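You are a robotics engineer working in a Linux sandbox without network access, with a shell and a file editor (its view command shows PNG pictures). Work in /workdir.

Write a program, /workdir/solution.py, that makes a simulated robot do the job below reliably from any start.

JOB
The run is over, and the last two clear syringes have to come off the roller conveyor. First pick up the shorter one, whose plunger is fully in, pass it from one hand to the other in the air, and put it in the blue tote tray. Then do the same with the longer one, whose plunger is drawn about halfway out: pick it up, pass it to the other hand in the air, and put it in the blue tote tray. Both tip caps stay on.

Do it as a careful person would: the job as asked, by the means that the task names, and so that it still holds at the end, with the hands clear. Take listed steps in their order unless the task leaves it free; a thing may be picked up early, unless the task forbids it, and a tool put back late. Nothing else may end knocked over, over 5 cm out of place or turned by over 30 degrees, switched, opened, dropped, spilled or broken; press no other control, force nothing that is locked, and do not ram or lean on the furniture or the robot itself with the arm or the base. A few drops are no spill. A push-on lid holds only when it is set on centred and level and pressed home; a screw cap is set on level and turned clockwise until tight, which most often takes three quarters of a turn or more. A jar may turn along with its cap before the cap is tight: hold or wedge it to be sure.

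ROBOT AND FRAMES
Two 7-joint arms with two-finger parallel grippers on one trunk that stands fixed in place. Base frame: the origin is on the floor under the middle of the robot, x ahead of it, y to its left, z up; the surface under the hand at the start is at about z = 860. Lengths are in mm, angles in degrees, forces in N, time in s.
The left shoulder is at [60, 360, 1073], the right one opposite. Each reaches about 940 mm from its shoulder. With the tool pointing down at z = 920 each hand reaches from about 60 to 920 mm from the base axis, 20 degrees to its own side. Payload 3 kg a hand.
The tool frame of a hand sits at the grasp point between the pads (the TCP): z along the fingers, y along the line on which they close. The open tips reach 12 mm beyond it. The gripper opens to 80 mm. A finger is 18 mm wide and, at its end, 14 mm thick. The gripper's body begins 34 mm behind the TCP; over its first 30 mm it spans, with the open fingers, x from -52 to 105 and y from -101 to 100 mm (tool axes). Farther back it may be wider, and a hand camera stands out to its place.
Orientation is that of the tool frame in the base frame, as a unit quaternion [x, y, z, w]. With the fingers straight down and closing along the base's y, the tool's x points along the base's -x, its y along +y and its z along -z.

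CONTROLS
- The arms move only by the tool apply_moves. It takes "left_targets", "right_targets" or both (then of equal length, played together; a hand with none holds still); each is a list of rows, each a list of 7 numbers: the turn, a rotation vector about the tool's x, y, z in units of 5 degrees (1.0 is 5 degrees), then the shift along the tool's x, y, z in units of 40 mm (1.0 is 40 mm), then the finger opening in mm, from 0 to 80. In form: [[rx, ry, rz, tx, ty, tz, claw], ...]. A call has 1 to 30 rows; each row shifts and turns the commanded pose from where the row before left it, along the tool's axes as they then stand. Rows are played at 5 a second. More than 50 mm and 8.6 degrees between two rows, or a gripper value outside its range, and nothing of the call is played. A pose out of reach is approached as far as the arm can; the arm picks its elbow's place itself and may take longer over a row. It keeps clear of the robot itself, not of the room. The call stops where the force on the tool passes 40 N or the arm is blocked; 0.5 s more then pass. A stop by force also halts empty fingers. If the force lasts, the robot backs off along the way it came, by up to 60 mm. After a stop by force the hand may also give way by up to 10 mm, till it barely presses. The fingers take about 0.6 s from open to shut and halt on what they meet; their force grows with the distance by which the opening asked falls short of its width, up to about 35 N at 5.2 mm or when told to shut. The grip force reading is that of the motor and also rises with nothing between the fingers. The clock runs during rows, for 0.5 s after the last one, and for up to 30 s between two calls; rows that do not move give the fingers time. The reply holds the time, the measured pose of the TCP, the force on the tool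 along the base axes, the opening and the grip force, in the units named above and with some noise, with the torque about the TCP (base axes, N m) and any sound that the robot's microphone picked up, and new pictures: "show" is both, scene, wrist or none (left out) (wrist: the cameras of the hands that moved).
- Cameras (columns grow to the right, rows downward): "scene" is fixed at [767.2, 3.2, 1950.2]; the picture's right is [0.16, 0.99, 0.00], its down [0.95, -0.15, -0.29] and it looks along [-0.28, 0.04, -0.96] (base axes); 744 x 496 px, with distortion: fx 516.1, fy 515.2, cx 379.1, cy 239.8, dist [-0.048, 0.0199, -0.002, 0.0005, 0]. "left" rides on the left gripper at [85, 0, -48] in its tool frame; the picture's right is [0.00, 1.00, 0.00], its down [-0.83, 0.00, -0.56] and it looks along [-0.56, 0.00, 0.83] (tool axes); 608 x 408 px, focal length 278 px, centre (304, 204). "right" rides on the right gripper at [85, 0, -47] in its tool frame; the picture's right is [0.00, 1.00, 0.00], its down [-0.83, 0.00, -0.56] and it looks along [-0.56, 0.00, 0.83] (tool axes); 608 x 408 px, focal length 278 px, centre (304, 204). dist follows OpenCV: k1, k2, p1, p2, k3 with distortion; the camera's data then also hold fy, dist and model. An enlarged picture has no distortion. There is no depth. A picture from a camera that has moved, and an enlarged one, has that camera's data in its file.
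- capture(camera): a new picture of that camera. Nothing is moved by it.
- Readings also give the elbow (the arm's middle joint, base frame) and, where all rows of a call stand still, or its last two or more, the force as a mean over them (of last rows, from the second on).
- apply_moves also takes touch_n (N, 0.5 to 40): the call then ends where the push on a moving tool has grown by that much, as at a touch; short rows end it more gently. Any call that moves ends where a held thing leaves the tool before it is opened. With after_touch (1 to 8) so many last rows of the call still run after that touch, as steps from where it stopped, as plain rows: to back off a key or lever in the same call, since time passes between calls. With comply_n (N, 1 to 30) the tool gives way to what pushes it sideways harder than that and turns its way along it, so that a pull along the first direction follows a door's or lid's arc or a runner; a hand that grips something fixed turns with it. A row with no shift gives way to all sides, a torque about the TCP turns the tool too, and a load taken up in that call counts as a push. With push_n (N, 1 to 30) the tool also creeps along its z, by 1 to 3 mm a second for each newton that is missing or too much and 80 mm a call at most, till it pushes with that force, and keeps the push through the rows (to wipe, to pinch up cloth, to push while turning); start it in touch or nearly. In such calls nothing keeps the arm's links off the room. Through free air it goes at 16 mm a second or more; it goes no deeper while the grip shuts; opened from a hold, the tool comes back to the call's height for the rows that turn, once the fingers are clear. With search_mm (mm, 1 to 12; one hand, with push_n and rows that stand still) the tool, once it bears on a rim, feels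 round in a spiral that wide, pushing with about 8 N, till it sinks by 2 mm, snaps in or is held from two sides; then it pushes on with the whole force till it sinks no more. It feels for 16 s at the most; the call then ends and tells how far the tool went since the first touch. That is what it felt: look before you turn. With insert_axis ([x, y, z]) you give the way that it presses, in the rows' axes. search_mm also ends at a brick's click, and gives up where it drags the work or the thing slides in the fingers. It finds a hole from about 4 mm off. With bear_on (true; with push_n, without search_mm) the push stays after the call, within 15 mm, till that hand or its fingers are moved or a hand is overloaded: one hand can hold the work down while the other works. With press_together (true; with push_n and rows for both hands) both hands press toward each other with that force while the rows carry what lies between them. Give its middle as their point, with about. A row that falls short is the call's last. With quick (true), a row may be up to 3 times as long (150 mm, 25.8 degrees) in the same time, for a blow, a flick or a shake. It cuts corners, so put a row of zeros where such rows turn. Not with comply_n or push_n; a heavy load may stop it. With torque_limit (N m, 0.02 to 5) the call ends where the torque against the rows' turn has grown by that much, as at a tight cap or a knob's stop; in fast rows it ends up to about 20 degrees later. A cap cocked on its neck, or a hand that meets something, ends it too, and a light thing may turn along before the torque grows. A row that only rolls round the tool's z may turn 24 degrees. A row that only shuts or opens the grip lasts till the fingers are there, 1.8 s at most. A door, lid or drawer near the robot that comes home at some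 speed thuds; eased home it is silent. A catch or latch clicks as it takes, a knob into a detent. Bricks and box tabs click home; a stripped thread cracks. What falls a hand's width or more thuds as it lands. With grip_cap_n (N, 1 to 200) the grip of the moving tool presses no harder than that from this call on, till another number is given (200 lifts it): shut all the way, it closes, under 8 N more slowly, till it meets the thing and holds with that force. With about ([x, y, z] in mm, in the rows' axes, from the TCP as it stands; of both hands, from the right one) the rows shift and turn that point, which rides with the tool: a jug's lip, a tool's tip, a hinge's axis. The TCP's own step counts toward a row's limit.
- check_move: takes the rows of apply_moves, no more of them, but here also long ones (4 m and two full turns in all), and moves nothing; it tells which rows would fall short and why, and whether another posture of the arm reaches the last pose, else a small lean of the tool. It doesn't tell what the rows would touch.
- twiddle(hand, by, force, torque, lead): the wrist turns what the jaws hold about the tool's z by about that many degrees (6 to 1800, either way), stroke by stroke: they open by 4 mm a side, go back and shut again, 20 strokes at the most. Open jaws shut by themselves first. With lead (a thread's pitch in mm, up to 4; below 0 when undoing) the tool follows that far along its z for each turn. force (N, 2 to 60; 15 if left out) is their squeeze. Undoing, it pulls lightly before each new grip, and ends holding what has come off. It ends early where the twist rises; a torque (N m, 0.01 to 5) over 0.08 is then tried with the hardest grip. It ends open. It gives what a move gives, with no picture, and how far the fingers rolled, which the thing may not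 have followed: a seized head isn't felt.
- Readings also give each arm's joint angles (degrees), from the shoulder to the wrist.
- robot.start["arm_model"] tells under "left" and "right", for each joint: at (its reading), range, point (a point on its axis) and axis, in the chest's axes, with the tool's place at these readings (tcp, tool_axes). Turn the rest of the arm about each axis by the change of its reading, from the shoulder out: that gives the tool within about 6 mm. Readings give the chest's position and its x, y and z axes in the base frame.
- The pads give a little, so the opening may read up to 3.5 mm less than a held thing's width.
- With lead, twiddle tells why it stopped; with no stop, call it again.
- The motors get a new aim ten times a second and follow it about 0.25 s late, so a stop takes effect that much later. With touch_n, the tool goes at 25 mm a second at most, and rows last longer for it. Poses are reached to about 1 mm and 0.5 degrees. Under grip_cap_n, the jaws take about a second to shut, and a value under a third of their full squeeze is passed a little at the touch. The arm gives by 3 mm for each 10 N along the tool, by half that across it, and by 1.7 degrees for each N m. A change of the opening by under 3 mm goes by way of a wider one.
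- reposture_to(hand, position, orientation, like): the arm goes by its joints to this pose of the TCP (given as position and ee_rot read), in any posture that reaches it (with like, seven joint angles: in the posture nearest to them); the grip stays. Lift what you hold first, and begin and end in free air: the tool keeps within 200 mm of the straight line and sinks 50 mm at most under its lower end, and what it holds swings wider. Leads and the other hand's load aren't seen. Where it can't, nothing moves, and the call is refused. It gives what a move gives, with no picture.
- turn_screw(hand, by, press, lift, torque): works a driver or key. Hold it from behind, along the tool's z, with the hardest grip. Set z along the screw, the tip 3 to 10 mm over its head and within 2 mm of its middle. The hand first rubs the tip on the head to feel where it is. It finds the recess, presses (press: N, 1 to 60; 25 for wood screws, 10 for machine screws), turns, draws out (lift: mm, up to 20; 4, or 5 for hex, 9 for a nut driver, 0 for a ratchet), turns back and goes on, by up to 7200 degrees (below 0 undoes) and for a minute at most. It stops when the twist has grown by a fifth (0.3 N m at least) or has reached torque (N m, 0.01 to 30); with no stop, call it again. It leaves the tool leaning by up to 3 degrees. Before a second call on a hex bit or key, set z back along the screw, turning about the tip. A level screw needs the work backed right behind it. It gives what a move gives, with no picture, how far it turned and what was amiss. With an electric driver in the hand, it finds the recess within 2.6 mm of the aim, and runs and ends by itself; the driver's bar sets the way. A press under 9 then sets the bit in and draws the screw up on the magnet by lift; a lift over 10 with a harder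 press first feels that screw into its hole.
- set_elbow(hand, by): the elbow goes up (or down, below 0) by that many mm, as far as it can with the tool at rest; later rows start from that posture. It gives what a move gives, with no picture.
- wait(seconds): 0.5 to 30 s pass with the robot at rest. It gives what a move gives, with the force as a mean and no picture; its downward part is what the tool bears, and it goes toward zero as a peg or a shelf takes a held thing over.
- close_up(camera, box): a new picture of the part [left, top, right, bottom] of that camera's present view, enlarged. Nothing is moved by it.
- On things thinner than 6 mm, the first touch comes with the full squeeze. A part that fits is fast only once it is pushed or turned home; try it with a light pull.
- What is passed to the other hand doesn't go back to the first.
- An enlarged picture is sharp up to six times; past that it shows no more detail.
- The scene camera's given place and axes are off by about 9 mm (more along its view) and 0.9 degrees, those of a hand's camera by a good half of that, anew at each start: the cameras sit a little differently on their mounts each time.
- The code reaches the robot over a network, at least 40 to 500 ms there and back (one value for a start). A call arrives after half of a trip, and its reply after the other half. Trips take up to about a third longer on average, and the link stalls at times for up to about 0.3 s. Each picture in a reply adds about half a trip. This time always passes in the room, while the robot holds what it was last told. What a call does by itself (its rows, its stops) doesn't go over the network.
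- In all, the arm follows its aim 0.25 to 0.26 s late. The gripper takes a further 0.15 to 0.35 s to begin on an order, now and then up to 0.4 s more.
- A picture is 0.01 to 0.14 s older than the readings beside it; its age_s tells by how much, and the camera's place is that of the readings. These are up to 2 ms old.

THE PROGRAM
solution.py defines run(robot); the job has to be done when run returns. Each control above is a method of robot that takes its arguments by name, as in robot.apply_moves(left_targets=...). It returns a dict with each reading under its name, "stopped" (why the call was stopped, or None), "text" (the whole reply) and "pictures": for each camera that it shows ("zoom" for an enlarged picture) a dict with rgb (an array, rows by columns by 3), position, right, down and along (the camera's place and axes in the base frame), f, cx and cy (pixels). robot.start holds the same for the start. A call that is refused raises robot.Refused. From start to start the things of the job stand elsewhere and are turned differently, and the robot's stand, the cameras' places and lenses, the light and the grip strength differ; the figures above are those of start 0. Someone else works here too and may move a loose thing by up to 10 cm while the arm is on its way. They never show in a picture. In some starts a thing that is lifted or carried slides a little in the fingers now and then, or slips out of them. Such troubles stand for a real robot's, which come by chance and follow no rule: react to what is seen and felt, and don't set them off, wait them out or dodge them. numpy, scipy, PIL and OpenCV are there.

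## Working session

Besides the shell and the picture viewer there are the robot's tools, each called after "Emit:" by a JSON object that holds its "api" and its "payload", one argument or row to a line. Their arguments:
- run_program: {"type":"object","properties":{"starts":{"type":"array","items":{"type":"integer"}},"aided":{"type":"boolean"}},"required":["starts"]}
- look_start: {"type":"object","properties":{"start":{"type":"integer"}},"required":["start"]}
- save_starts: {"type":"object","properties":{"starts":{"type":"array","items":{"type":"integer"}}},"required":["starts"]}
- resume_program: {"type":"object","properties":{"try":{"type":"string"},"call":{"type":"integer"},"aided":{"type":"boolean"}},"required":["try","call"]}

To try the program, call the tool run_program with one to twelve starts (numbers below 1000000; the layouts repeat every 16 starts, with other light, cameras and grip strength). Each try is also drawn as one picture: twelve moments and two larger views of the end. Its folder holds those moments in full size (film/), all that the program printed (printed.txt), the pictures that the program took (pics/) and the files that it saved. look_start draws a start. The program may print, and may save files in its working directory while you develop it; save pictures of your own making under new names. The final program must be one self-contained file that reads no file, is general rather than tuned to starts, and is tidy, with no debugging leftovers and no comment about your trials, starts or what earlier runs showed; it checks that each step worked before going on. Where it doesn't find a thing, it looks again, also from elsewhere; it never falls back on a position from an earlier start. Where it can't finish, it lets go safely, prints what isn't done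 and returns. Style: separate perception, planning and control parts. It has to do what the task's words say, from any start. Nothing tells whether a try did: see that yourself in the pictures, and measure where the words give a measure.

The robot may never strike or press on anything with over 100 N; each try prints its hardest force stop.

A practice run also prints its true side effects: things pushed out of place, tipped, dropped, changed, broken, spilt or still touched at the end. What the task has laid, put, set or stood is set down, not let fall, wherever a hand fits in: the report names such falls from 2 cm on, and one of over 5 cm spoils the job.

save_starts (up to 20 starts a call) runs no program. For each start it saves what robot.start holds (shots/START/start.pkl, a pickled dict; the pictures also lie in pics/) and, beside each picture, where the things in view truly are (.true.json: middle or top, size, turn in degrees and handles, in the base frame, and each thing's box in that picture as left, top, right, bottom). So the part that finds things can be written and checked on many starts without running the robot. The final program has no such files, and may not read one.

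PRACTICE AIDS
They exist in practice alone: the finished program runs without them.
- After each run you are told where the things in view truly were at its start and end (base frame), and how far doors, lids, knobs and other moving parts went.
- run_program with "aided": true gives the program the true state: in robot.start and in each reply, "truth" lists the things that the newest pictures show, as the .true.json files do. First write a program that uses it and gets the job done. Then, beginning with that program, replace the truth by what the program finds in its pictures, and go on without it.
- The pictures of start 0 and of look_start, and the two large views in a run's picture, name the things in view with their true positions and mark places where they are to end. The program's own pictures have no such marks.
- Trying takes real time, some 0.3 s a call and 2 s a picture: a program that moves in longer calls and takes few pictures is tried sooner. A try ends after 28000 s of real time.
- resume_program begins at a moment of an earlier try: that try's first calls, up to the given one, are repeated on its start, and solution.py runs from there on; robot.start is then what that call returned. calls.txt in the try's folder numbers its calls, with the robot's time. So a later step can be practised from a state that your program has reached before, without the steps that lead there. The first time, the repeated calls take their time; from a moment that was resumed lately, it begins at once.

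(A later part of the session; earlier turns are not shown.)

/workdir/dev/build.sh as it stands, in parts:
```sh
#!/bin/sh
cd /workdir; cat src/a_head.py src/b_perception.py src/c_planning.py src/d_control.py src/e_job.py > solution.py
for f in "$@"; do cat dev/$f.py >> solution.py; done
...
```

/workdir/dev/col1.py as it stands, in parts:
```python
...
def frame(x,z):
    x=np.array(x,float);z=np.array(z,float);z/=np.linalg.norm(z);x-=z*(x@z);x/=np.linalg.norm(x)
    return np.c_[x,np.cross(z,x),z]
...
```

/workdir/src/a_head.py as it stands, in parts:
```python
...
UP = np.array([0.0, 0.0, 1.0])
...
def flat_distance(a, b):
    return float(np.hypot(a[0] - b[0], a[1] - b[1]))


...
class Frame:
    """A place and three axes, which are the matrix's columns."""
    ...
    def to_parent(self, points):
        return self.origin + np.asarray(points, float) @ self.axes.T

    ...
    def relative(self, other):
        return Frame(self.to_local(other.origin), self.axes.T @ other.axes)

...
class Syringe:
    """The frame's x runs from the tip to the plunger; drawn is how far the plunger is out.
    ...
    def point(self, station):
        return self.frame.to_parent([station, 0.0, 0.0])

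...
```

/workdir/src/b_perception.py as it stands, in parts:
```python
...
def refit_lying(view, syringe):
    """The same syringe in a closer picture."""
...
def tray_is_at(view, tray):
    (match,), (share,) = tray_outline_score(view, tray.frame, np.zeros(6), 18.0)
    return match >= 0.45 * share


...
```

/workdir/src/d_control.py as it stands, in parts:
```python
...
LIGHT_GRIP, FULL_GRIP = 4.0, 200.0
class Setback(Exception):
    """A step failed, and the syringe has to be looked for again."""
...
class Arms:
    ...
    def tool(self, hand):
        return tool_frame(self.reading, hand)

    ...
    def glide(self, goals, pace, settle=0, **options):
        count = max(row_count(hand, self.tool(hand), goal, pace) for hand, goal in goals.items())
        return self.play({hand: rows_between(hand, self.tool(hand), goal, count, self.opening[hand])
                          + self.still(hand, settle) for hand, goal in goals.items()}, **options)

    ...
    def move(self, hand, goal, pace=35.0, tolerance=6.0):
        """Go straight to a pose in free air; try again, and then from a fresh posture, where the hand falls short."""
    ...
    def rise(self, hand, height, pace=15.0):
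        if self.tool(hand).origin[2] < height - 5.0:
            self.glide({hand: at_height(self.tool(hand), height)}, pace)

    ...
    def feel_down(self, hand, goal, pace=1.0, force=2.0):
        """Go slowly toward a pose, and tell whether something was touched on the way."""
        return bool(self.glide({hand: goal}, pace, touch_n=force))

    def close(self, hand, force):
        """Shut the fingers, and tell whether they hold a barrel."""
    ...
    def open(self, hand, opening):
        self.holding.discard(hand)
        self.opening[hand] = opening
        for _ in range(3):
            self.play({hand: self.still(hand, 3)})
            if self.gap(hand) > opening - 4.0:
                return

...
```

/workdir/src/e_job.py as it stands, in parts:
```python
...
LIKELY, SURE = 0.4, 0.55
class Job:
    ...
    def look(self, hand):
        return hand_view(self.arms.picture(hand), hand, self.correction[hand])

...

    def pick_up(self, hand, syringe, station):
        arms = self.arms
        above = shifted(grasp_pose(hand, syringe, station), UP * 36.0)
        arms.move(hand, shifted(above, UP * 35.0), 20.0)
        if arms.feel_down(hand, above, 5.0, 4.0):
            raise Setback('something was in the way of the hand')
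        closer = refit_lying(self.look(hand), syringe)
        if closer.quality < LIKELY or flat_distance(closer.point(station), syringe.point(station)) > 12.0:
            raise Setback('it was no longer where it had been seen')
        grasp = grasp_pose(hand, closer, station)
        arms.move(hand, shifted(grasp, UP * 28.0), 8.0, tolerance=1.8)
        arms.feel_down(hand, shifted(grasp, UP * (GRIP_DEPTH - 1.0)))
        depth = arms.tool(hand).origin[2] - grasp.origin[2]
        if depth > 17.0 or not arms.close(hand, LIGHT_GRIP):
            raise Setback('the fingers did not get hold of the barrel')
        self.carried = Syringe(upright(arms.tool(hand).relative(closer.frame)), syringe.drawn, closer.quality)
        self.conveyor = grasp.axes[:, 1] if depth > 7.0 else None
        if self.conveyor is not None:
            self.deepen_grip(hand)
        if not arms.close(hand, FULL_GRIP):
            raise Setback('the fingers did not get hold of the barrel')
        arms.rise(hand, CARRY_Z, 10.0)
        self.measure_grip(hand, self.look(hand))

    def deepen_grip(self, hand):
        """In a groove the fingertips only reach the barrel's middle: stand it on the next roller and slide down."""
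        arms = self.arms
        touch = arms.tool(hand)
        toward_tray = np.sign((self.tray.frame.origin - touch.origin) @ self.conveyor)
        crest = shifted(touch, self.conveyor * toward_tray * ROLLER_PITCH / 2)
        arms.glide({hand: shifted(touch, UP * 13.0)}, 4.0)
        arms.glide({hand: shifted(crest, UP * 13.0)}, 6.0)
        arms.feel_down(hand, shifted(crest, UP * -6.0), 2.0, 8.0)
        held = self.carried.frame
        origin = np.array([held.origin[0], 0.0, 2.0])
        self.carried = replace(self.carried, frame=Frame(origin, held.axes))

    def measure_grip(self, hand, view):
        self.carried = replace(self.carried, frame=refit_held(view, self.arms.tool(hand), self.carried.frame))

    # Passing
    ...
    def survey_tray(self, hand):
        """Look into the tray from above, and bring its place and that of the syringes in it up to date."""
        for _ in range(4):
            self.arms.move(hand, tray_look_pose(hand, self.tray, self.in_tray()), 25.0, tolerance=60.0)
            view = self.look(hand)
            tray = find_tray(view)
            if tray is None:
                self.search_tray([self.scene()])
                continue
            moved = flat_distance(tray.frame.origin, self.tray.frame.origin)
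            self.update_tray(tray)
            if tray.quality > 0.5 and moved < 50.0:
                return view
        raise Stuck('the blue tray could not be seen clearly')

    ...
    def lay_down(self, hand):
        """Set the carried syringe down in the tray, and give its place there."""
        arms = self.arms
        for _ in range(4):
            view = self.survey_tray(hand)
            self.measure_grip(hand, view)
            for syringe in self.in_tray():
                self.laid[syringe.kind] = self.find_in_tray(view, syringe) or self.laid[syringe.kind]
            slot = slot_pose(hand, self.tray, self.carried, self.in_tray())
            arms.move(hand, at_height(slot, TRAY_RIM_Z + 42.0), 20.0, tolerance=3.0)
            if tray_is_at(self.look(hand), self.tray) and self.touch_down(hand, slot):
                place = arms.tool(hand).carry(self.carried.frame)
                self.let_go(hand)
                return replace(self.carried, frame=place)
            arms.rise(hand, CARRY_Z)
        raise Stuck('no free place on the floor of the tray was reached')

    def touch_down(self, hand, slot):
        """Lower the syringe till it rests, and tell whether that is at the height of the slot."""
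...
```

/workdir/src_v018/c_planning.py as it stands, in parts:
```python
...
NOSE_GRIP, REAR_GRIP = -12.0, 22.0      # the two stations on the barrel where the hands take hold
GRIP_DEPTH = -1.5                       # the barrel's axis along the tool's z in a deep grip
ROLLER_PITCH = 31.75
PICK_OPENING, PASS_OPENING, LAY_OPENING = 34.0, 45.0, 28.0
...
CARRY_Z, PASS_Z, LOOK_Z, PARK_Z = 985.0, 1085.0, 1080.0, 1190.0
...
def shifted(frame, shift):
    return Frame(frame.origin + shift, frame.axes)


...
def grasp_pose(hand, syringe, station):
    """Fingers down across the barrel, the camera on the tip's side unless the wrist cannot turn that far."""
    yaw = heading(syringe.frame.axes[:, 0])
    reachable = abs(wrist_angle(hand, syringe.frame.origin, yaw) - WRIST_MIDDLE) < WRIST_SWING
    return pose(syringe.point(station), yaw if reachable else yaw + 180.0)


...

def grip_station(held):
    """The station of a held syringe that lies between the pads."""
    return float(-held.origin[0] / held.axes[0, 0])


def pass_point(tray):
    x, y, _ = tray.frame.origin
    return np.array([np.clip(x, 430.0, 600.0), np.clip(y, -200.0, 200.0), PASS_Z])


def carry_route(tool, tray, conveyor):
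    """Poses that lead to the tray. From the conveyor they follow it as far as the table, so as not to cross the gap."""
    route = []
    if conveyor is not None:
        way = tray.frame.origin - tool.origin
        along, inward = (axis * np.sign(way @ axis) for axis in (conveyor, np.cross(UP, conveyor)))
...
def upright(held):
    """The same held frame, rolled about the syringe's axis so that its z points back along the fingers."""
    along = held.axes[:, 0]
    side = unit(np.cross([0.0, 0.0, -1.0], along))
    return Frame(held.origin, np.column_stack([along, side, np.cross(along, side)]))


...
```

```bash
cd /workdir; cat > dev/ed.py <<'EOF'
def edit(p,pairs):
    s=open(p).read()
    for a,b in pairs:
        assert s.count(a)==1,(s.count(a),a)
        s=s.replace(a,b)
    open(p,'w').write(s)
def between(p,a,b,new):
    s=open(p).read(); i=s.index(a); j=s.index(b,i); open(p,'w').write(s[:i]+new+s[j:])
EOF
python - <<'EOF'
exec(open('dev/ed.py').read())
edit('src/b_perception.py',[("match >= 0.45 * share","match >= 0.3 * share")])
edit('src/c_planning.py',[('''def grip_station(held):
    """The station of a held syringe that lies between the pads."""
    return float(-held.origin[0] / held.axes[0, 0])
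''','''def grip_station(held):
    """The station of a held syringe that lies between the pads."""
    return float(-held.origin[0] / held.axes[0, 0])


def is_shallow(held):
    """Whether the barrel sits so near the fingertips that a small slide would lose it."""
    return held.to_parent([grip_station(held), 0.0, 0.0])[2] > SHALLOW_DEPTH


def roller_top(groove, conveyor, tray):
    """The tool pose over the roller next to a groove, on the tray's side."""
    toward_tray = np.sign((tray.frame.origin - groove.origin) @ conveyor)
    return shifted(groove, conveyor * toward_tray * ROLLER_PITCH / 2)
'''),("""GRIP_DEPTH = -1.5                       # the barrel's axis along the tool's z in a deep grip
""","""GRIP_DEPTH, SHALLOW_DEPTH = -1.5, 7.5   # the barrel's axis along the tool's z, in a deep grip and in a poor one
""")])
between('src/e_job.py',"    def pick_up(","    def measure_grip(",'''    def pick_up(self, hand, syringe, station):
        """Take hold of the barrel and lift it, setting it down again for a deeper grip where that is needed."""
        arms = self.arms
        self.grasp(hand, syringe, station)
        rest = arms.tool(hand)
        self.conveyor = rest.axes[:, 1] if is_shallow(self.carried.frame) else None
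        if self.conveyor is not None:
            arms.glide({hand: shifted(rest, UP * 13.0)}, 4.0)
            rest = roller_top(rest, self.conveyor, self.tray)
        for _ in range(3):
            if is_shallow(self.carried.frame):
                self.deepen_grip(hand, rest)
            if not arms.close(hand, FULL_GRIP):
                raise Setback('the fingers did not keep hold of the barrel')
            arms.rise(hand, CARRY_Z, 10.0)
            self.measure_grip(hand, self.look(hand))
            if not is_shallow(self.carried.frame):
                break

    def grasp(self, hand, syringe, station):
        """Take a last close look, go down till the fingertips touch, and close them lightly on the barrel."""
        arms = self.arms
        above = shifted(grasp_pose(hand, syringe, station), UP * 36.0)
        arms.move(hand, shifted(above, UP * 35.0), 20.0)
        if arms.feel_down(hand, above, 5.0, 4.0):
            raise Setback('something was in the way of the hand')
        closer = refit_lying(self.look(hand), syringe)
        if closer.quality < LIKELY or flat_distance(closer.point(station), syringe.point(station)) > 12.0:
            raise Setback('it was no longer where it had been seen')
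        goal = grasp_pose(hand, closer, station)
        arms.move(hand, shifted(goal, UP * 28.0), 8.0, tolerance=1.8)
        arms.feel_down(hand, shifted(goal, UP * (GRIP_DEPTH - 1.0)))
        if arms.tool(hand).origin[2] - goal.origin[2] > 17.0 or not arms.close(hand, LIGHT_GRIP):
            raise Setback('the fingers did not get hold of the barrel')
        self.carried = Syringe(upright(arms.tool(hand).relative(closer.frame)), syringe.drawn, closer.quality)

    def deepen_grip(self, hand, rest):
        """In a groove the fingertips only reach the barrel's middle: rest it on a roller and slide down over it."""
        arms = self.arms
        arms.glide({hand: shifted(rest, UP * 13.0)}, 6.0)
        if arms.grip_cap[hand] != LIGHT_GRIP:
            arms.close(hand, LIGHT_GRIP)
        arms.feel_down(hand, shifted(rest, UP * -6.0), 2.0, 20.0)
        held = self.carried.frame
        self.carried = replace(self.carried, frame=Frame(np.array([held.origin[0], 0.0, 2.0]), held.axes))

''')
edit('src/e_job.py',[("""        if arms.grip_cap[hand] != LIGHT_GRIP:
            arms.close(hand, LIGHT_GRIP)
""","""        arms.close(hand, LIGHT_GRIP)
"""),("""        for _ in range(4):
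            view = self.survey_tray(hand)
            self.measure_grip""","""        for attempt in range(4):
            view = self.survey_tray(hand)
            self.measure_grip"""),
("""            if tray_is_at(self.look(hand), self.tray) and self.touch_down(hand, slot):""",
"""            if (attempt > 1 or tray_is_at(self.look(hand), self.tray)) and self.touch_down(hand, slot):""")])
EOF
cat > dev/shallow.py <<'EOF'


# dev: the first deepening of each syringe stops short
_dg=Job.deepen_grip; _dn=[0]
def _deepen(s,hand,rest):
    _dn[0]+=1
    return _dg(s,hand,shifted(rest,UP*(11.0 if _dn[0] in(1,3) else 0.0)))
Job.deepen_grip=_deepen
EOF
dev/build.sh hook shallow
```

```text
1285 solution.py
```

Emit:
{"api": "run_program", "payload": {
  "starts": [10,106],
  "aided": true
}}

```text
start 10: the program ran to its end; ended at 350 s after 126 calls; force stops 0; side effects: syringe on the floor; syringe/cap on the floor; picture: runs/022_start10/film.png
truly, at the start (base frame, mm): syringe middle [699.0, -316.0, 890.0], turned 45.0 degrees; blue tote tray middle [419.0, 202.0, 882.0], turned -42.0 degrees; syringe middle [588.0, -429.0, 890.0], turned -135.0 degrees; batch card middle [714.0, 35.0, 860.0], turned 139.0 degrees; conveyor emergency stop middle [751.0, 197.0, 951.0], slid to 0.0 (shut 0.0, open 8.0); kitchen scale tare button middle [697.0, 450.0, 879.0], slid to -0.0 (shut 0.0, open 2.0); speed dial middle [808.0, 158.0, 933.0], turned to 50.0 degrees (shut 0.0, open 100.0); kitchen scale middle [675.0, 350.0, 869.0], turned 135.0 degrees; tip cap middle [653.0, -269.0, 891.0], turned 45.0 degrees; line main switch middle [816.0, 262.0, 932.0], turned to 90.0 degrees (shut 0.0, open 90.0)
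truly, at the end (base frame, mm): syringe middle [449.0, 191.0, 875.0], turned -40.0 degrees; blue tote tray middle [419.0, 202.0, 882.0], turned -42.0 degrees; syringe middle [306.0, 81.0, 11.0], turned -7.0 degrees; roller chain middle [571.0, -434.0, 879.0], slid to -0.0 (shut -4.0, open 36.0); kitchen scale tare button middle [697.0, 450.0, 879.0], slid to -0.0 (shut 0.0, open 2.0); syringe plunger middle [463.0, 207.0, 876.0], slid to 0.0 (shut 0.0, open 66.0); kitchen scale middle [675.0, 350.0, 869.0], turned 135.0 degrees
truly, parts that move: conveyor emergency stop slides from 0 (shut) to 8 (open) mm: 0 at the start, 0 to 0 on the way, 0 at the end; kitchen scale tare button slides from 0 (shut) to 2 (open) mm: -0 at the start, -0 to -0 on the way, -0 at the end; speed dial turns from 0 (shut) to 100 (open) degrees: 50 at the start, 50 to 50 on the way, 50 at the end; line main switch turns from 0 (shut) to 90 (open) degrees: 90 at the start, 90 to 90 on the way, 90 at the end; roller chain slides from -4 (shut) to 36 (open) mm: -0 at the start, -0 to -0 on the way, -0 at the end; syringe plunger slides from 0 (shut) to 66 (open) mm: 35 at the start, -0 to 35 on the way, 0 at the end; syringe box lid turns from 0 (shut) to 125 (open) degrees: 110.2 at the start, 110.2 to 110.2 on the way, 110.2 at the end; conveyor start button slides from 0 (shut) to 4 (open) mm: -0 at the start, -0 to -0 on the way, -0 at the end
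The longer syringe: it slipped out of the right hand; trying again.
Stopped: it was not found within reach.
The shorter syringe is in the tray, with its cap on.
Not done: the longer syringe has not been passed over and put in the tray.

start 106: the program ran to its end; ended at 252 s after 96 calls; force stops 0; side effects: none; picture: runs/022_start106/film.png
truly, at the start (base frame, mm): syringe middle [699.0, -316.0, 890.0], turned 45.0 degrees; blue tote tray middle [419.0, 202.0, 882.0], turned -42.0 degrees; syringe middle [588.0, -429.0, 890.0], turned -135.0 degrees; conveyor emergency stop middle [751.0, 197.0, 951.0], slid to 0.0 (shut 0.0, open 8.0); batch card middle [714.0, 35.0, 860.0], turned 139.0 degrees; kitchen scale middle [675.0, 350.0, 869.0], turned 135.0 degrees; kitchen scale tare button middle [697.0, 450.0, 879.0], slid to -0.0 (shut 0.0, open 2.0); speed dial middle [808.0, 158.0, 933.0], turned to 50.0 degrees (shut 0.0, open 100.0); tip cap middle [653.0, -269.0, 891.0], turned 45.0 degrees
truly, at the end (base frame, mm): syringe middle [450.0, 186.0, 875.0], turned -41.0 degrees; blue tote tray middle [419.0, 202.0, 882.0], turned -42.0 degrees; syringe middle [388.0, 213.0, 875.0], turned 137.0 degrees; roller chain middle [571.0, -434.0, 879.0], slid to -0.0 (shut -4.0, open 36.0); syringe plunger middle [425.0, 255.0, 878.0], slid to 35.0 (shut 0.0, open 66.0); kitchen scale tare button middle [697.0, 450.0, 879.0], slid to -0.0 (shut 0.0, open 2.0); syringe plunger middle [464.0, 201.0, 876.0], slid to 0.0 (shut 0.0, open 66.0); kitchen scale middle [675.0, 350.0, 869.0], turned 135.0 degrees
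truly, parts that move: conveyor emergency stop slides from 0 (shut) to 8 (open) mm: 0 at the start, 0 to 0 on the way, 0 at the end; kitchen scale tare button slides from 0 (shut) to 2 (open) mm: -0 at the start, -0 to -0 on the way, -0 at the end; speed dial turns from 0 (shut) to 100 (open) degrees: 50 at the start, 50 to 50 on the way, 50 at the end; roller chain slides from -4 (shut) to 36 (open) mm: -0 at the start, -0 to -0 on the way, -0 at the end; syringe plunger slides from 0 (shut) to 66 (open) mm: 35 at the start, -0 to 35 on the way, 0 at the end; conveyor start button slides from 0 (shut) to 4 (open) mm: -0 at the start, -0 to -0 on the way, -0 at the end; conveyor stop button slides from 0 (shut) to 4 (open) mm: -0 at the start, -0 to -0 on the way, -0 at the end; line main switch turns from 0 (shut) to 90 (open) degrees: 90 at the start, 90 to 90 on the way, 90 at the end
The shorter syringe is in the tray, with its cap on.
The longer syringe is in the tray, with its cap on.
```

```bash
cd /workdir; ls; wc -l src/*; sed 's/ J\[.*E\[[^]]*\]//' runs/022_start10/log.txt | cut -c1-170; cat runs/022_start10/printed.txt
```

```text
dev
pics
runs
shots
solution.py
src
src_v015
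src_v018
start0
  106 src/a_head.py
  414 src/b_perception.py
  215 src/c_planning.py
  144 src/d_control.py
  345 src/e_job.py
 1224 total
1 apply l n16 t3.8 p[ 400.3  499.6 1190.8] g33.4 F[ 0.4  0.3 -0.1]   
1 apply r n16 t3.8 p[ 401.2 -500.9 1190.3] g34.0 F[-1.1  0.2  0.9]   
2 apply l n1 t4.6 p[ 400.4  499.6 1190.8] g33.4 F[0.5 0.2 0.6] {'show': 'wrist'}  
2 apply r n1 t4.6 p[ 401.4 -500.6 1190.3] g34.0 F[0.  0.  0.3] {'show': 'wrist'}  
   truth at [699.0, -316.0, 890.0] 45.0 90
   truth tray [419.0, 202.0, 882.0] -42.0
   truth at [588.0, -429.0, 890.0] -135.0 90
   = calibrate_camera [[-0.4 -1.7 -2.3  0.   0.  -0.5] 0.64]
3 repos r n0 t7.5 p[ 401.8 -500.7 1190.3] g34.0 F[ 0.2 -1.1 -0.1] {'hand': 'right'}  
   = calibrate_camera [[-1.1  4.7 19.   0.   0.   0.1] 0.67]
4 capture {'camera': 'scene'}
   = find_tray <T[421.6 208.1 905. ] yaw48 q0.48>
   = find_tray <T[420.1 197.8 905. ] yaw48 q0.40>
   = find_tray <T[412.5 203.7 905. ] yaw47 q0.81>
   = find_syringes [<[ 576.4 -438.8  880. ] yaw-46 p0 d32 q0.61> <[ 691.1 -324.6  882. ] yaw-46 p0 d0 q0.57>]
## transfer shorter
## locate shorter [right left] None
5 apply r n10 t21.9 p[ 681.8 -316.  1016.6] g34.0 F[-0.4 -0.5 -0.5]   
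6 repos r n0 t24.0 p[ 681.9 -316.2 1016.2] g34.0 F[-0.6 -0.1  0.2] {'hand': 'right'}  
7 apply r n1 t24.8 p[ 682.  -316.3 1016.3] g34.0 F[ 0.4 -1.1 -0.2] {'show': 'wrist'}  
   truth at [699.0, -316.0, 890.0] 45.0 90
   truth tray [419.0, 202.0, 882.0] -42.0
   truth at [588.0, -429.0, 890.0] -135.0 90
   = find_syringes [<[ 701.2 -318.   888. ] yaw-45 p0 d0 q0.71> <[ 589.6 -432.4  887.8] yaw-45 p0 d33 q0.63>]
   = refit_lying <[ 701.1 -318.   888.4] yaw-45 p0 d0 q0.71>
   = free_stations [22.00 -12.00 40.00 -28.00]
## pick_up right <[ 701.1 -318.   888.4] yaw-45 p0 d0 q0.71> 22.00
8 apply r n4 t31.9 p[ 716.1 -333.2  959. ] g34.0 F[-0.2 -0.1  0.8]   
9 apply r n7 t33.9 p[ 717.2 -333.3  925.7] g34.0 F[0.6 0.3 0.6] {'touch_n': 4.0}  
10 apply r n1 t34.7 p[ 717.2 -333.5  925.2] g34.0 F[ 1.   1.1 -0.6] {'show': 'wrist'}  
   truth in [25.2 -0.4 35.2] 45.0 90
   truth tray [419.0, 202.0, 882.0] -42.0
   truth at [588.0, -429.0, 890.0] -135.0 90
   = refit_lying <[ 700.2 -317.4  889.1] yaw-45 p-1 d0 q0.86>
11 apply r n2 t35.9 p[ 715.1 -333.3  916.3] g34.0 F[0.2 0.3 0.2]   
12 apply r n30 t40.0 p[ 715.3 -333.3  902. ] g34.0 F[ 0.9 -0.1  0.4] {'touch_n': 2.0} STOP stopped in row 18 (right hand): the force on the tool changed by as much as was
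13 apply r n3 t43.0 p[ 715.5 -332.9  902.5] g17.7 F[0.8 0.8 0.5] {'grip_cap_n': 4.0}  
14 apply r n4 t44.4 p[ 715.2 -333.6  914.8] g17.7 F[ 0.3  0.  -0.9]   
15 apply r n4 t45.7 p[ 726.2 -320.6  926.6] g17.7 F[-0.2 -0.4  0.1]   
16 apply r n3 t46.9 p[ 726.  -320.9  926.5] g17.7 F[ 0.  -0.2 -0.1] {'grip_cap_n': 4.0}  
17 apply r n10 t49.5 p[ 728.  -321.6  909.6] g17.7 F[-1.8 -2.   4.8] {'touch_n': 20.0}  
18 apply r n3 t51.2 p[ 728.4 -321.5  909.5] g16.8 F[-0.5  0.2  4.8] {'grip_cap_n': 200.0}  
19 apply r n8 t53.3 p[ 728.1 -323.   983.2] g16.8 F[ 0.1  0.9 -0.1]   
20 apply r n1 t54.1 p[ 728.3 -322.9  983. ] g16.8 F[ 0.9 -0.2 -0.3] {'show': 'wrist'}  
   truth in [23.5  0.3 10.9] 45.0 90
   truth tray [419.0, 202.0, 882.0] -42.0
   truth at [588.0, -429.0, 890.0] -135.0 90
   = refit_held <F[22.  -0.2 13.6] ax[-57.2   0.2   2.9]>
21 apply r n12 t57.3 p[ 727.3 -319.7  914.8] g16.8 F[-0.4 -1.  -0.3]   
22 apply r n3 t58.5 p[ 727.  -320.9  914.6] g17.8 F[-0.6 -0.2 -1.2] {'grip_cap_n': 4.0}  
23 apply r n10 t61.1 p[ 726.  -321.7  899.7] g18.0 F[-1.5  0.7  5.7] {'touch_n': 20.0}  
24 apply r n3 t62.2 p[ 726.3 -321.5  898.7] g17.2 F[-0.9  0.7  4.3] {'grip_cap_n': 200.0}  
25 apply r n9 t64.6 p[ 725.9 -320.8  983.5] g17.2 F[-0.2  0.1  0.1]   
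26 apply r n1 t65.3 p[ 725.9 -320.7  983.3] g17.2 F[-1.   0.2  0.8] {'show': 'wrist'}  
   truth in [23.8 -0.   0.3] 45.0 90
   truth tray [419.0, 202.0, 882.0] -42.0
   truth at [588.0, -429.0, 890.0] -135.0 90
   = refit_held <F[22.6 -0.5  2.3] ax[-57.2   0.3   2.5]>
27 apply r n5 t67.2 p[ 782.9 -235.5  985. ] g17.2 F[ 0.1 -1.   0.7]   
28 apply r n23 t72.4 p[430.6 199.6 984. ] g17.2 F[0.3 0.2 0.1]   
29 repos r n0 t73.7 p[430.8 199.4 983.9] g17.2 F[ 0.5  1.  -0.6] {'hand': 'right'}  
30 apply r n1 t74.5 p[430.8 199.5 983.9] g17.2 F[0.8 0.  0. ] {'show': 'wrist'}  
   truth in [23.8 -0.6  0.9] 90.0 90
   truth tray [419.0, 202.0, 882.0] -42.0
   truth at [588.0, -429.0, 890.0] -135.0 90
   = refit_held <F[22.8 -0.4  1.2] ax[-57.3   0.4   1.2]>
## pass_over right
31 apply r n14 t78.1 p[ 446.8  199.9 1084.6] g17.2 F[0.  0.3 0.1]   
32 apply l n14 t81.5 p[ 410.9  328.4 1085.6] g44.9 F[ 0.2  0.  -0.6]   
33 apply l n4 t82.8 p[ 410.7  240.6 1084. ] g44.9 F[-0.1  0.6  0.1]   
34 apply l n6 t84.6 p[ 412.1  199.4 1083. ] g44.9 F[0.1 0.5 0.5]   
35 apply l n3 t86.4 p[ 412.9  199.5 1084. ] g17.0 F[-0.5 -0.4  3.3] {'grip_cap_n': 200.0}  
36 apply r n3 t88.1 p[ 446.5  199.8 1085.3] g45.2 F[-0.1  0.6 -1.6]   
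37 apply r n7 t90.1 p[ 446.4   60.4 1085.4] g45.2 F[ 0.6  0.2 -0.4]   
38 repos r n0 t93.7 p[ 399.8 -500.2 1189.5] g45.2 F[-0.6  0.3  0.1] {'hand': 'right'}  
## lay_down left
39 apply l n16 t97.5 p[ 375.1  162.9 1080.6] g17.0 F[-0.5  0.3  0.2]   
40 apply l n1 t98.3 p[ 375.1  162.9 1080.4] g17.0 F[ 0.3 -0.3  0.6] {'show': 'wrist'}  
   truth in [-9.9 -0.2 -0.6] -43.0 89
   truth tray [419.0, 202.0, 882.0] -42.0
   truth at [588.0, -429.0, 890.0] -135.0 90
   = find_tray <T[420.6 201.3 905. ] yaw48 q0.72>
   = refit_held <F[-8.7 -0.6  2.9] ax[-57.1   0.8   4.2]>
   = slot_pose <F[441.7 182.8 876. ] ax[-38.3 -42.6   0. ]>
41 apply l n8 t101.5 p[441.8 181.  945.3] g17.0 F[ 0.5 -0.9 -0.1]   
42 apply l n1 t102.2 p[441.6 180.9 945.6] g17.0 F[-0.3  0.1 -0.2] {'show': 'wrist'}  
   truth in [-9.6  0.1 -0.4] -43.0 89
   truth tray [419.0, 202.0, 882.0] -42.0
   truth at [588.0, -429.0, 890.0] -135.0 90
   = tray_is_at True
43 apply l n18 t106.5 p[440.9 184.5 892.7] g17.0 F[-0.6 -0.5 -0.7] {'touch_n': 2.5}  
44 apply l n27 t110.4 p[442.1 184.  877.6] g17.0 F[-0.4  0.4  0.6] {'touch_n': 2.0} STOP stopped in row 17 (left hand): the force on the tool changed by as much as was as
45 apply l n3 t111.8 p[442.1 184.  877.6] g28.2 F[-0.5  0.2  0. ]   
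46 apply l n9 t114.2 p[441.8 183.6 985. ] g28.2 F[ 0.1 -0.3  0. ]   
47 apply l n5 t115.8 p[ 385.6  162.1 1080.3] g28.2 F[-1.1 -0.9  0.3]   
48 apply l n1 t116.5 p[ 385.8  162.  1080.3] g28.2 F[0.2 0.7 0.3] {'show': 'wrist'}  
   truth at [449.0, 191.0, 875.0] -40.0 93
   truth tray [419.0, 202.0, 882.0] -42.0
   truth at [588.0, -429.0, 890.0] -135.0 90
   = find_tray <T[420.8 201.7 905. ] yaw48 q0.81>
   = refit_lying <[445.4 190.6 885.1] yaw48 p-2 d0 q0.88>
   = cap_is_on True
## transfer longer
## locate longer [right left] None
49 repos l n0 t119.7 p[ 399.8  500.3 1190.6] g28.2 F[ 0.4 -0.3 -0.2] {'hand': 'left'}  
50 apply r n7 t122.5 p[ 580.3 -421.9 1022.5] g34.1 F[-0.4  0.1  0.2]   
51 repos r n0 t124.5 p[ 580.3 -421.9 1022.7] g34.1 F[-0.3  0.2  0.3] {'hand': 'right'}  
52 apply r n1 t125.2 p[ 580.3 -421.9 1022.6] g34.1 F[0.1 0.6 0.2] {'show': 'wrist'}  
   truth at [449.0, 191.0, 875.0] -40.0 93
   truth tray [419.0, 202.0, 882.0] -42.0
   truth at [588.0, -429.0, 890.0] -135.0 90
   = find_syringes [<[ 591.9 -433.1  886.5] yaw-45 p0 d31 q0.38>]
53 apply r n3 t130.0 p[ 580.5 -421.9 1080.5] g34.1 F[ 0.5  0.2 -0.5]   
54 repos r n0 t132.1 p[ 400.2 -499.9 1189.7] g34.1 F[ 0.  -0.3  0.3] {'hand': 'right'}  
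55 capture {'camera': 'scene'}
   = find_syringes [<[441.4 192.2 887.2] yaw48 p0 d0 q0.76> <[ 576.3 -438.6  880.2] yaw-46 p0 d32 q0.61>]
56 apply r n8 t138.5 p[ 567.7 -428.6 1017.4] g34.1 F[ 0.6  0.1 -0.5]   
57 repos r n0 t139.7 p[ 567.7 -428.7 1017.1] g34.1 F[ 0.2  0.3 -0.3] {'hand': 'right'}  
58 apply r n1 t140.5 p[ 567.7 -428.7 1017.1] g34.1 F[ 0.5  0.2 -0.5] {'show': 'wrist'}  
   truth at [449.0, 191.0, 875.0] -40.0 93
   truth tray [419.0, 202.0, 882.0] -42.0
   truth at [588.0, -429.0, 890.0] -135.0 90
   = find_syringes [<[ 589.  -430.5  889.5] yaw-45 p0 d33 q0.74>]
   = refit_lying <[ 588.9 -430.4  890.1] yaw-45 p-1 d32 q0.75>
   = free_stations [22.00 -12.00 40.00 -28.00]
## pick_up right <[ 588.9 -430.4  890.1] yaw-45 p-1 d32 q0.75> 22.00
59 apply r n4 t146.3 p[ 604.7 -446.9  960.4] g34.1 F[ 0.8 -1.   0.4]   
60 apply r n7 t148.3 p[ 603.4 -445.   926.4] g34.1 F[-0.6 -1.2  0.3] {'touch_n': 4.0}  
61 apply r n1 t149.1 p[ 603.6 -445.2  926.2] g34.1 F[0.4 0.  0.6] {'show': 'wrist'}  
   truth at [449.0, 191.0, 875.0] -40.0 93
   truth tray [419.0, 202.0, 882.0] -42.0
   truth in [22.5  0.7 36.2] -135.0 90
   = refit_lying <[ 588.9 -430.6  889.3] yaw-45 p-1 d31 q0.87>
62 apply r n2 t150.2 p[ 605.1 -445.7  917.6] g34.1 F[ 0.2  0.7 -0.8]   
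63 apply r n30 t154.4 p[ 605.7 -445.8  902. ] g34.1 F[0.  0.2 0.9] {'touch_n': 2.0} STOP stopped in row 18 (right hand): the force on the tool changed by as much as was a
64 apply r n3 t156.7 p[ 605.4 -446.2  902.3] g17.7 F[-2.2 -1.3  1.2] {'grip_cap_n': 4.0}  
65 apply r n4 t158.1 p[ 605.3 -445.5  915.1] g17.7 F[-0.2  0.4 -0.7]   
66 apply r n4 t159.5 p[ 616.  -434.2  925.4] g17.7 F[-0.7  0.3 -0.1]   
67 apply r n3 t160.6 p[ 615.8 -434.5  925.3] g17.7 F[ 0.2  0.1 -0.4] {'grip_cap_n': 4.0}  
68 apply r n9 t163.0 p[ 617.1 -434.4  909.7] g17.7 F[0.2 0.4 2.1] {'touch_n': 20.0}  
69 apply r n3 t164.2 p[ 617.1 -434.4  909.4] g16.7 F[1.9 1.  4.1] {'grip_cap_n': 200.0}  
70 apply r n8 t166.3 p[ 617.5 -434.6  981.8] g16.7 F[-0.3  0.1 -0.6]   
71 apply r n1 t167.1 p[ 617.6 -434.5  981.9] g16.7 F[ 0.8  0.  -0.3] {'show': 'wrist'}  
   truth at [449.0, 191.0, 875.0] -40.0 93
   truth tray [419.0, 202.0, 882.0] -42.0
   truth in [24.8  0.1 11. ] -135.0 90
   = refit_held <F[22.6  0.   2. ] ax[-57.3  -0.2   1.2]>
72 apply r n11 t170.1 p[ 788.9 -232.8  987.6] g7.6 F[ 0.3 -0.8 -0.1]   HEARD
73 apply r n3 t171.6 p[ 789.  -232.3  987.4] g33.4 F[ 0.2 -0.1 -0.1]   
## locate longer [right left] [ 788.9 -232.8  987.6]
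74 apply r n4 t173.0 p[ 789.  -232.4 1078.5] g33.4 F[ 1.1 -0.8 -0.2]   HEARD
75 repos r n0 t175.9 p[ 400.  -500.6 1190.1] g33.4 F[ 1.   0.1 -1.5] {'hand': 'right'}  
76 capture {'camera': 'scene'}
   = find_syringes [<[441.2 191.9 888.5] yaw48 p0 d0 q0.76>]
   = find_changes [<[ 681.8 -321.6  882. ] yaw140 p0 d0 q0.00> <[ 681.8 -321.6  882. ] yaw-40 p0 d0 q0.00> <[ 581.9 -444.8  882. ] yaw135 p0 d0 q0.00> <[ 581.9 -444.8  88
77 apply r n22 t186.2 p[ 692.1 -329.8 1018.3] g33.4 F[-0.7  0.4  0. ]   
78 apply r n1 t186.9 p[ 692.1 -329.7 1017.3] g33.4 F[-0.2 -0.2  0. ] {'show': 'wrist'}  
   truth at [449.0, 191.0, 875.0] -40.0 93
   truth tray [419.0, 202.0, 882.0] -42.0
   truth at [306.0, 81.0, 11.0] -7.0 92
   = find_strays [<[ 668.7 -330.   884. ] yaw-46 p-9 d0 q0.70> <[ 672.7 -357.9  870.2] yaw-47 p-1 d52 q0.65> <[ 684.1 -308.4  877.8] yaw-49 p-10 d0 q0.62> <[ 712.6 -298.4
79 apply r n29 t196.9 p[ 662.2 -348.2 1005.4] g33.4 F[-1.1  0.2  0.4]   
80 repos r n0 t197.8 p[ 662.2 -348.3 1005.4] g33.4 F[0.  0.3 0.8] {'hand': 'right'}  
81 apply r n1 t198.6 p[ 662.2 -348.3 1005.3] g33.4 F[-0.6 -1.   0.1] {'show': 'wrist'}  
   truth at [449.0, 191.0, 875.0] -40.0 93
   truth tray [419.0, 202.0, 882.0] -42.0
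   truth at [306.0, 81.0, 11.0] -7.0 92
   = find_strays [<[ 656.9 -360.8  872.8] yaw133 p-6 d0 q0.63> <[ 670.3 -328.3  880.2] yaw-44 p-9 d53 q0.37> <[ 639.5 -369.6  857.5] yaw136 p-4 d55 q0.37>]
82 apply r n1 t202.7 p[ 663.1 -348.8 1016.3] g33.4 F[-0.1  0.4 -0.6]   
83 apply r n1 t203.4 p[ 670.5 -312.7 1018.3] g33.4 F[ 0.3 -0.8  0. ]   
84 repos r n0 t204.5 p[ 670.4 -313.1 1018.5] g33.4 F[-0.3 -0.4 -0.1] {'hand': 'right'}  
85 apply r n1 t205.2 p[ 670.3 -312.5 1018.5] g33.4 F[-0.5 -0.2  0.6] {'show': 'wrist'}  
   truth at [449.0, 191.0, 875.0] -40.0 93
   truth tray [419.0, 202.0, 882.0] -42.0
   truth at [306.0, 81.0, 11.0] -7.0 92
   = find_strays [<[ 647.  -328.3  873. ] yaw136 p-1 d53 q0.69> <[ 671.2 -305.2  870. ] yaw136 p-2 d53 q0.65> <[ 673.7 -333.6  880.5] yaw132 p-9 d0 q0.61> <[ 683.5 -286.8
86 apply r n28 t214.6 p[ 656.8 -337.9 1007.4] g33.4 F[-0.6 -0.7  0.4]   
87 repos r n0 t215.4 p[ 656.8 -337.8 1007.4] g33.4 F[-0.6  0.3  0. ] {'hand': 'right'}  
88 apply r n1 t216.2 p[ 656.8 -337.8 1007.4] g33.4 F[0.6 0.1 0.5] {'show': 'wrist'}  
   truth at [449.0, 191.0, 875.0] -40.0 93
   truth tray [419.0, 202.0, 882.0] -42.0
   truth at [306.0, 81.0, 11.0] -7.0 92
   = find_strays [<[ 647.4 -348.5  885.8] yaw-45 p-5 d0 q0.66> <[ 668.  -329.8  880.8] yaw-45 p-4 d38 q0.33> <[ 679.8 -313.1  861.2] yaw-43 p-5 d12 q0.33> <[ 634.8 -364.7
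89 apply r n1 t221.8 p[ 657.  -337.9 1017.3] g33.4 F[ 0.7 -0.4  0.2]   
90 apply r n4 t223.2 p[ 592.8 -454.7 1016.2] g33.4 F[ 0.  -0.7 -0.2]   
91 apply r n1 t223.9 p[ 592.8 -455.1 1015.9] g33.4 F[ 0.4  0.2 -0.5] {'show': 'wrist'}  
   truth at [449.0, 191.0, 875.0] -40.0 93
   truth tray [419.0, 202.0, 882.0] -42.0
   truth at [306.0, 81.0, 11.0] -7.0 92
   = find_strays [<[ 580.3 -417.   879.8] yaw-43 p-15 d0 q0.67> <[ 565.1 -451.1  883.5] yaw137 p-11 d40 q0.44> <[ 600.2 -410.1  877.5] yaw134 p-4 d14 q0.22> <[ 542.9 -458
92 apply r n28 t235.1 p[ 572.1 -434.7 1016.7] g33.4 F[ 0.3 -1.2 -0.3]   
93 apply r n1 t235.8 p[ 572.3 -434.9 1016.8] g33.4 F[-0.3  0.3  0.3] {'show': 'wrist'}  
   truth at [449.0, 191.0, 875.0] -40.0 93
   truth tray [419.0, 202.0, 882.0] -42.0
   truth at [306.0, 81.0, 11.0] -7.0 92
   = find_strays [<[ 586.2 -428.2  875.8] yaw140 p-5 d9 q0.60> <[ 563.1 -444.3  882.8] yaw135 p-5 d0 q0.56> <[ 599.9 -412.9  880.5] yaw134 p-7 d2 q0.31>]
94 apply r n3 t241.8 p[ 572.  -433.5 1080.2] g33.4 F[ 0.7  0.1 -0.5]   
95 repos r n0 t243.8 p[ 623.8 -154.5 1169.8] g33.4 F[ 0.4 -0.2  0.3] {'hand': 'right'}  
96 apply r n1 t244.6 p[ 623.8 -154.5 1169.8] g33.4 F[1.1 0.1 0.4] {'show': 'wrist'}  
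   truth at [449.0, 191.0, 875.0] -40.0 93
   truth tray [419.0, 202.0, 882.0] -42.0
   truth at [306.0, 81.0, 11.0] -7.0 92
   = find_syringes [<[871.4 -90.7 874.5] yaw-43 p0 d10 q0.31>]
97 repos r n0 t251.4 p[ 529.5 -360.5 1170.4] g33.4 F[-0.1 -0.1  0.1] {'hand': 'right'}  
98 apply r n1 t252.2 p[ 530.2 -360.3 1169.9] g33.4 F[ 0.3 -0.1  0.6] {'show': 'wrist'}  
   truth at [449.0, 191.0, 875.0] -40.0 93
   truth tray [419.0, 202.0, 882.0] -42.0
   truth at [306.0, 81.0, 11.0] -7.0 92
   = find_syringes []
99 repos r n0 t258.0 p[ 399.7 -500.4 1190.3] g33.4 F[ 1.3 -0.3 -0.4] {'hand': 'right'}  
100 repos l n0 t260.7 p[ 623.8  156.6 1170.2] g28.2 F[ 0.3 -0.2 -0.6] {'hand': 'left'}  
101 apply l n1 t262.3 p[ 623.9  155.2 1169.9] g28.2 F[ 0.3  0.9 -0.2] {'show': 'wrist'}  
   truth at [449.0, 191.0, 875.0] -40.0 93
   truth tray [419.0, 202.0, 882.0] -42.0
   truth at [306.0, 81.0, 11.0] -7.0 92
   = find_syringes []
102 repos l n0 t267.6 p[ 399.1  500.2 1189.7] g28.2 F[0.4 0.6 0.2] {'hand': 'left'}  
103 repos r n0 t270.1 p[ 405.   -69.9 1170.1] g33.4 F[ 0.   0.6 -0.2] {'hand': 'right'}  
104 apply r n1 t270.8 p[ 404.9  -70.7 1169.9] g33.4 F[-0.5  0.2 -0.8] {'show': 'wrist'}  
   truth at [449.0, 191.0, 875.0] -40.0 93
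   truth tray [419.0, 202.0, 882.0] -42.0
   truth at [306.0, 81.0, 11.0] -7.0 92
   = find_syringes [<[444.9 179.5 891.8] yaw50 p0 d0 q0.91>]
105 repos r n0 t276.8 p[ 399.6 -500.  1189.8] g33.4 F[-0.1  0.6  0.1] {'hand': 'right'}  
106 repos l n0 t279.2 p[ 404.9   70.4 1170. ] g28.2 F[-0.3  0.1  0.7] {'hand': 'left'}  
107 apply l n1 t280.0 p[ 405.2   70.9 1170. ] g28.2 F[0.  0.1 0.2] {'show': 'wrist'}  
   truth at [449.0, 191.0, 875.0] -40.0 93
   truth tray [419.0, 202.0, 882.0] -42.0
   truth at [306.0, 81.0, 11.0] -7.0 92
   = find_syringes [<[449.2 190.8 879.2] yaw48 p0 d0 q0.82>]
108 repos l n0 t285.3 p[ 249.1   89.5 1170.1] g28.2 F[ 0.5  0.  -0.2] {'hand': 'left'}  
109 apply l n1 t286.1 p[ 249.2   89.6 1170.2] g28.2 F[0.9 0.6 0.6] {'show': 'wrist'}  
   truth at [449.0, 191.0, 875.0] -40.0 93
   truth tray [419.0, 202.0, 882.0] -42.0
   truth at [306.0, 81.0, 11.0] -7.0 92
   = find_syringes [<[443.8 192.1 884.8] yaw48 p0 d0 q0.88>]
110 repos l n0 t295.9 p[ 399.9  500.5 1190.2] g28.2 F[-0.6  0.  -0.3] {'hand': 'left'}  
111 repos r n0 t298.8 p[ 249.1  -89.7 1170.3] g33.4 F[ 0.6 -0.9  0.4] {'hand': 'right'}  
112 apply r n1 t299.6 p[ 249.4  -89.8 1170.2] g33.4 F[-0.4 -0.4  0.2] {'show': 'wrist'}  
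   truth at [449.0, 191.0, 875.0] -40.0 93
   truth tray [419.0, 202.0, 882.0] -42.0
   truth at [306.0, 81.0, 11.0] -7.0 92
   = find_syringes [<[435.7 177.4 894.5] yaw49 p0 d1 q0.89>]
113 repos r n0 t306.0 p[ 399.6 -500.1 1189.7] g33.4 F[ 0.  -0.7 -0.1] {'hand': 'right'}  
114 repos l n0 t307.6 p[ 529.8  359.7 1169.8] g28.2 F[-0.8 -0.6 -0.5] {'hand': 'left'}  
115 apply l n1 t308.3 p[ 529.8  359.6 1169.7] g28.2 F[-0.3 -0.5 -0.5] {'show': 'wrist'}  
   truth at [449.0, 191.0, 875.0] -40.0 93
   truth tray [419.0, 202.0, 882.0] -42.0
   truth at [306.0, 81.0, 11.0] -7.0 92
   = find_syringes []
116 repos l n0 t313.4 p[ 399.7  499.7 1189.9] g28.2 F[-0.1 -1.3 -0.7] {'hand': 'left'}  
117 repos r n0 t314.9 p[ 342.5 -643.2 1169.7] g33.4 F[0.3 0.4 0.2] {'hand': 'right'}  
118 apply r n1 t315.6 p[ 342.9 -642.7 1169.8] g33.4 F[-0.1 -0.2 -0.4] {'show': 'wrist'}  
   truth at [449.0, 191.0, 875.0] -40.0 93
   truth tray [419.0, 202.0, 882.0] -42.0
   truth at [306.0, 81.0, 11.0] -7.0 92
   = find_syringes []
119 repos r n0 t322.4 p[  90.8 -718.3 1170.4] g33.4 F[-0.4  0.2  0.8] {'hand': 'right'}  
120 apply r n1 t323.2 p[  91.3 -718.4 1170.3] g33.4 F[-0.9  0.1 -0.1] {'show': 'wrist'}  
   truth at [449.0, 191.0, 875.0] -40.0 93
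   truth tray [419.0, 202.0, 882.0] -42.0
   truth at [306.0, 81.0, 11.0] -7.0 92
   = find_syringes []
121 repos r n0 t330.7 p[ 400.4 -499.5 1190.2] g33.4 F[ 0.6  0.2 -0.3] {'hand': 'right'}  
122 repos l n0 t332.3 p[ 342.8  642.8 1169.6] g28.2 F[ 0.9 -0.7 -0.1] {'hand': 'left'}  
123 apply l n1 t333.1 p[ 342.6  642.9 1169.7] g28.2 F[-0.1 -0.2  0.2] {'show': 'wrist'}  
   truth at [449.0, 191.0, 875.0] -40.0 93
   truth tray [419.0, 202.0, 882.0] -42.0
   truth at [306.0, 81.0, 11.0] -7.0 92
   = find_syringes []
124 repos l n0 t341.0 p[  91.   718.4 1169.7] g28.2 F[-0.1  0.5  1.3] {'hand': 'left'}  
125 apply l n1 t341.8 p[  91.3  718.5 1169.9] g28.2 F[0.1 0.6 0.9] {'show': 'wrist'}  
   truth at [449.0, 191.0, 875.0] -40.0 93
   truth tray [419.0, 202.0, 882.0] -42.0
   truth at [306.0, 81.0, 11.0] -7.0 92
   = find_syringes []
!! locate it was not found within reach
!! transfer it was not found within reach
## finish
126 repos l n0 t350.1 p[ 399.8  499.9 1190.1] g28.2 F[-1.1  0.8 -0.8] {'hand': 'left'}  
The longer syringe: it slipped out of the right hand; trying again.
Stopped: it was not found within reach.
The shorter syringe is in the tray, with its cap on.
Not done: the longer syringe has not been passed over and put in the tray.
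```

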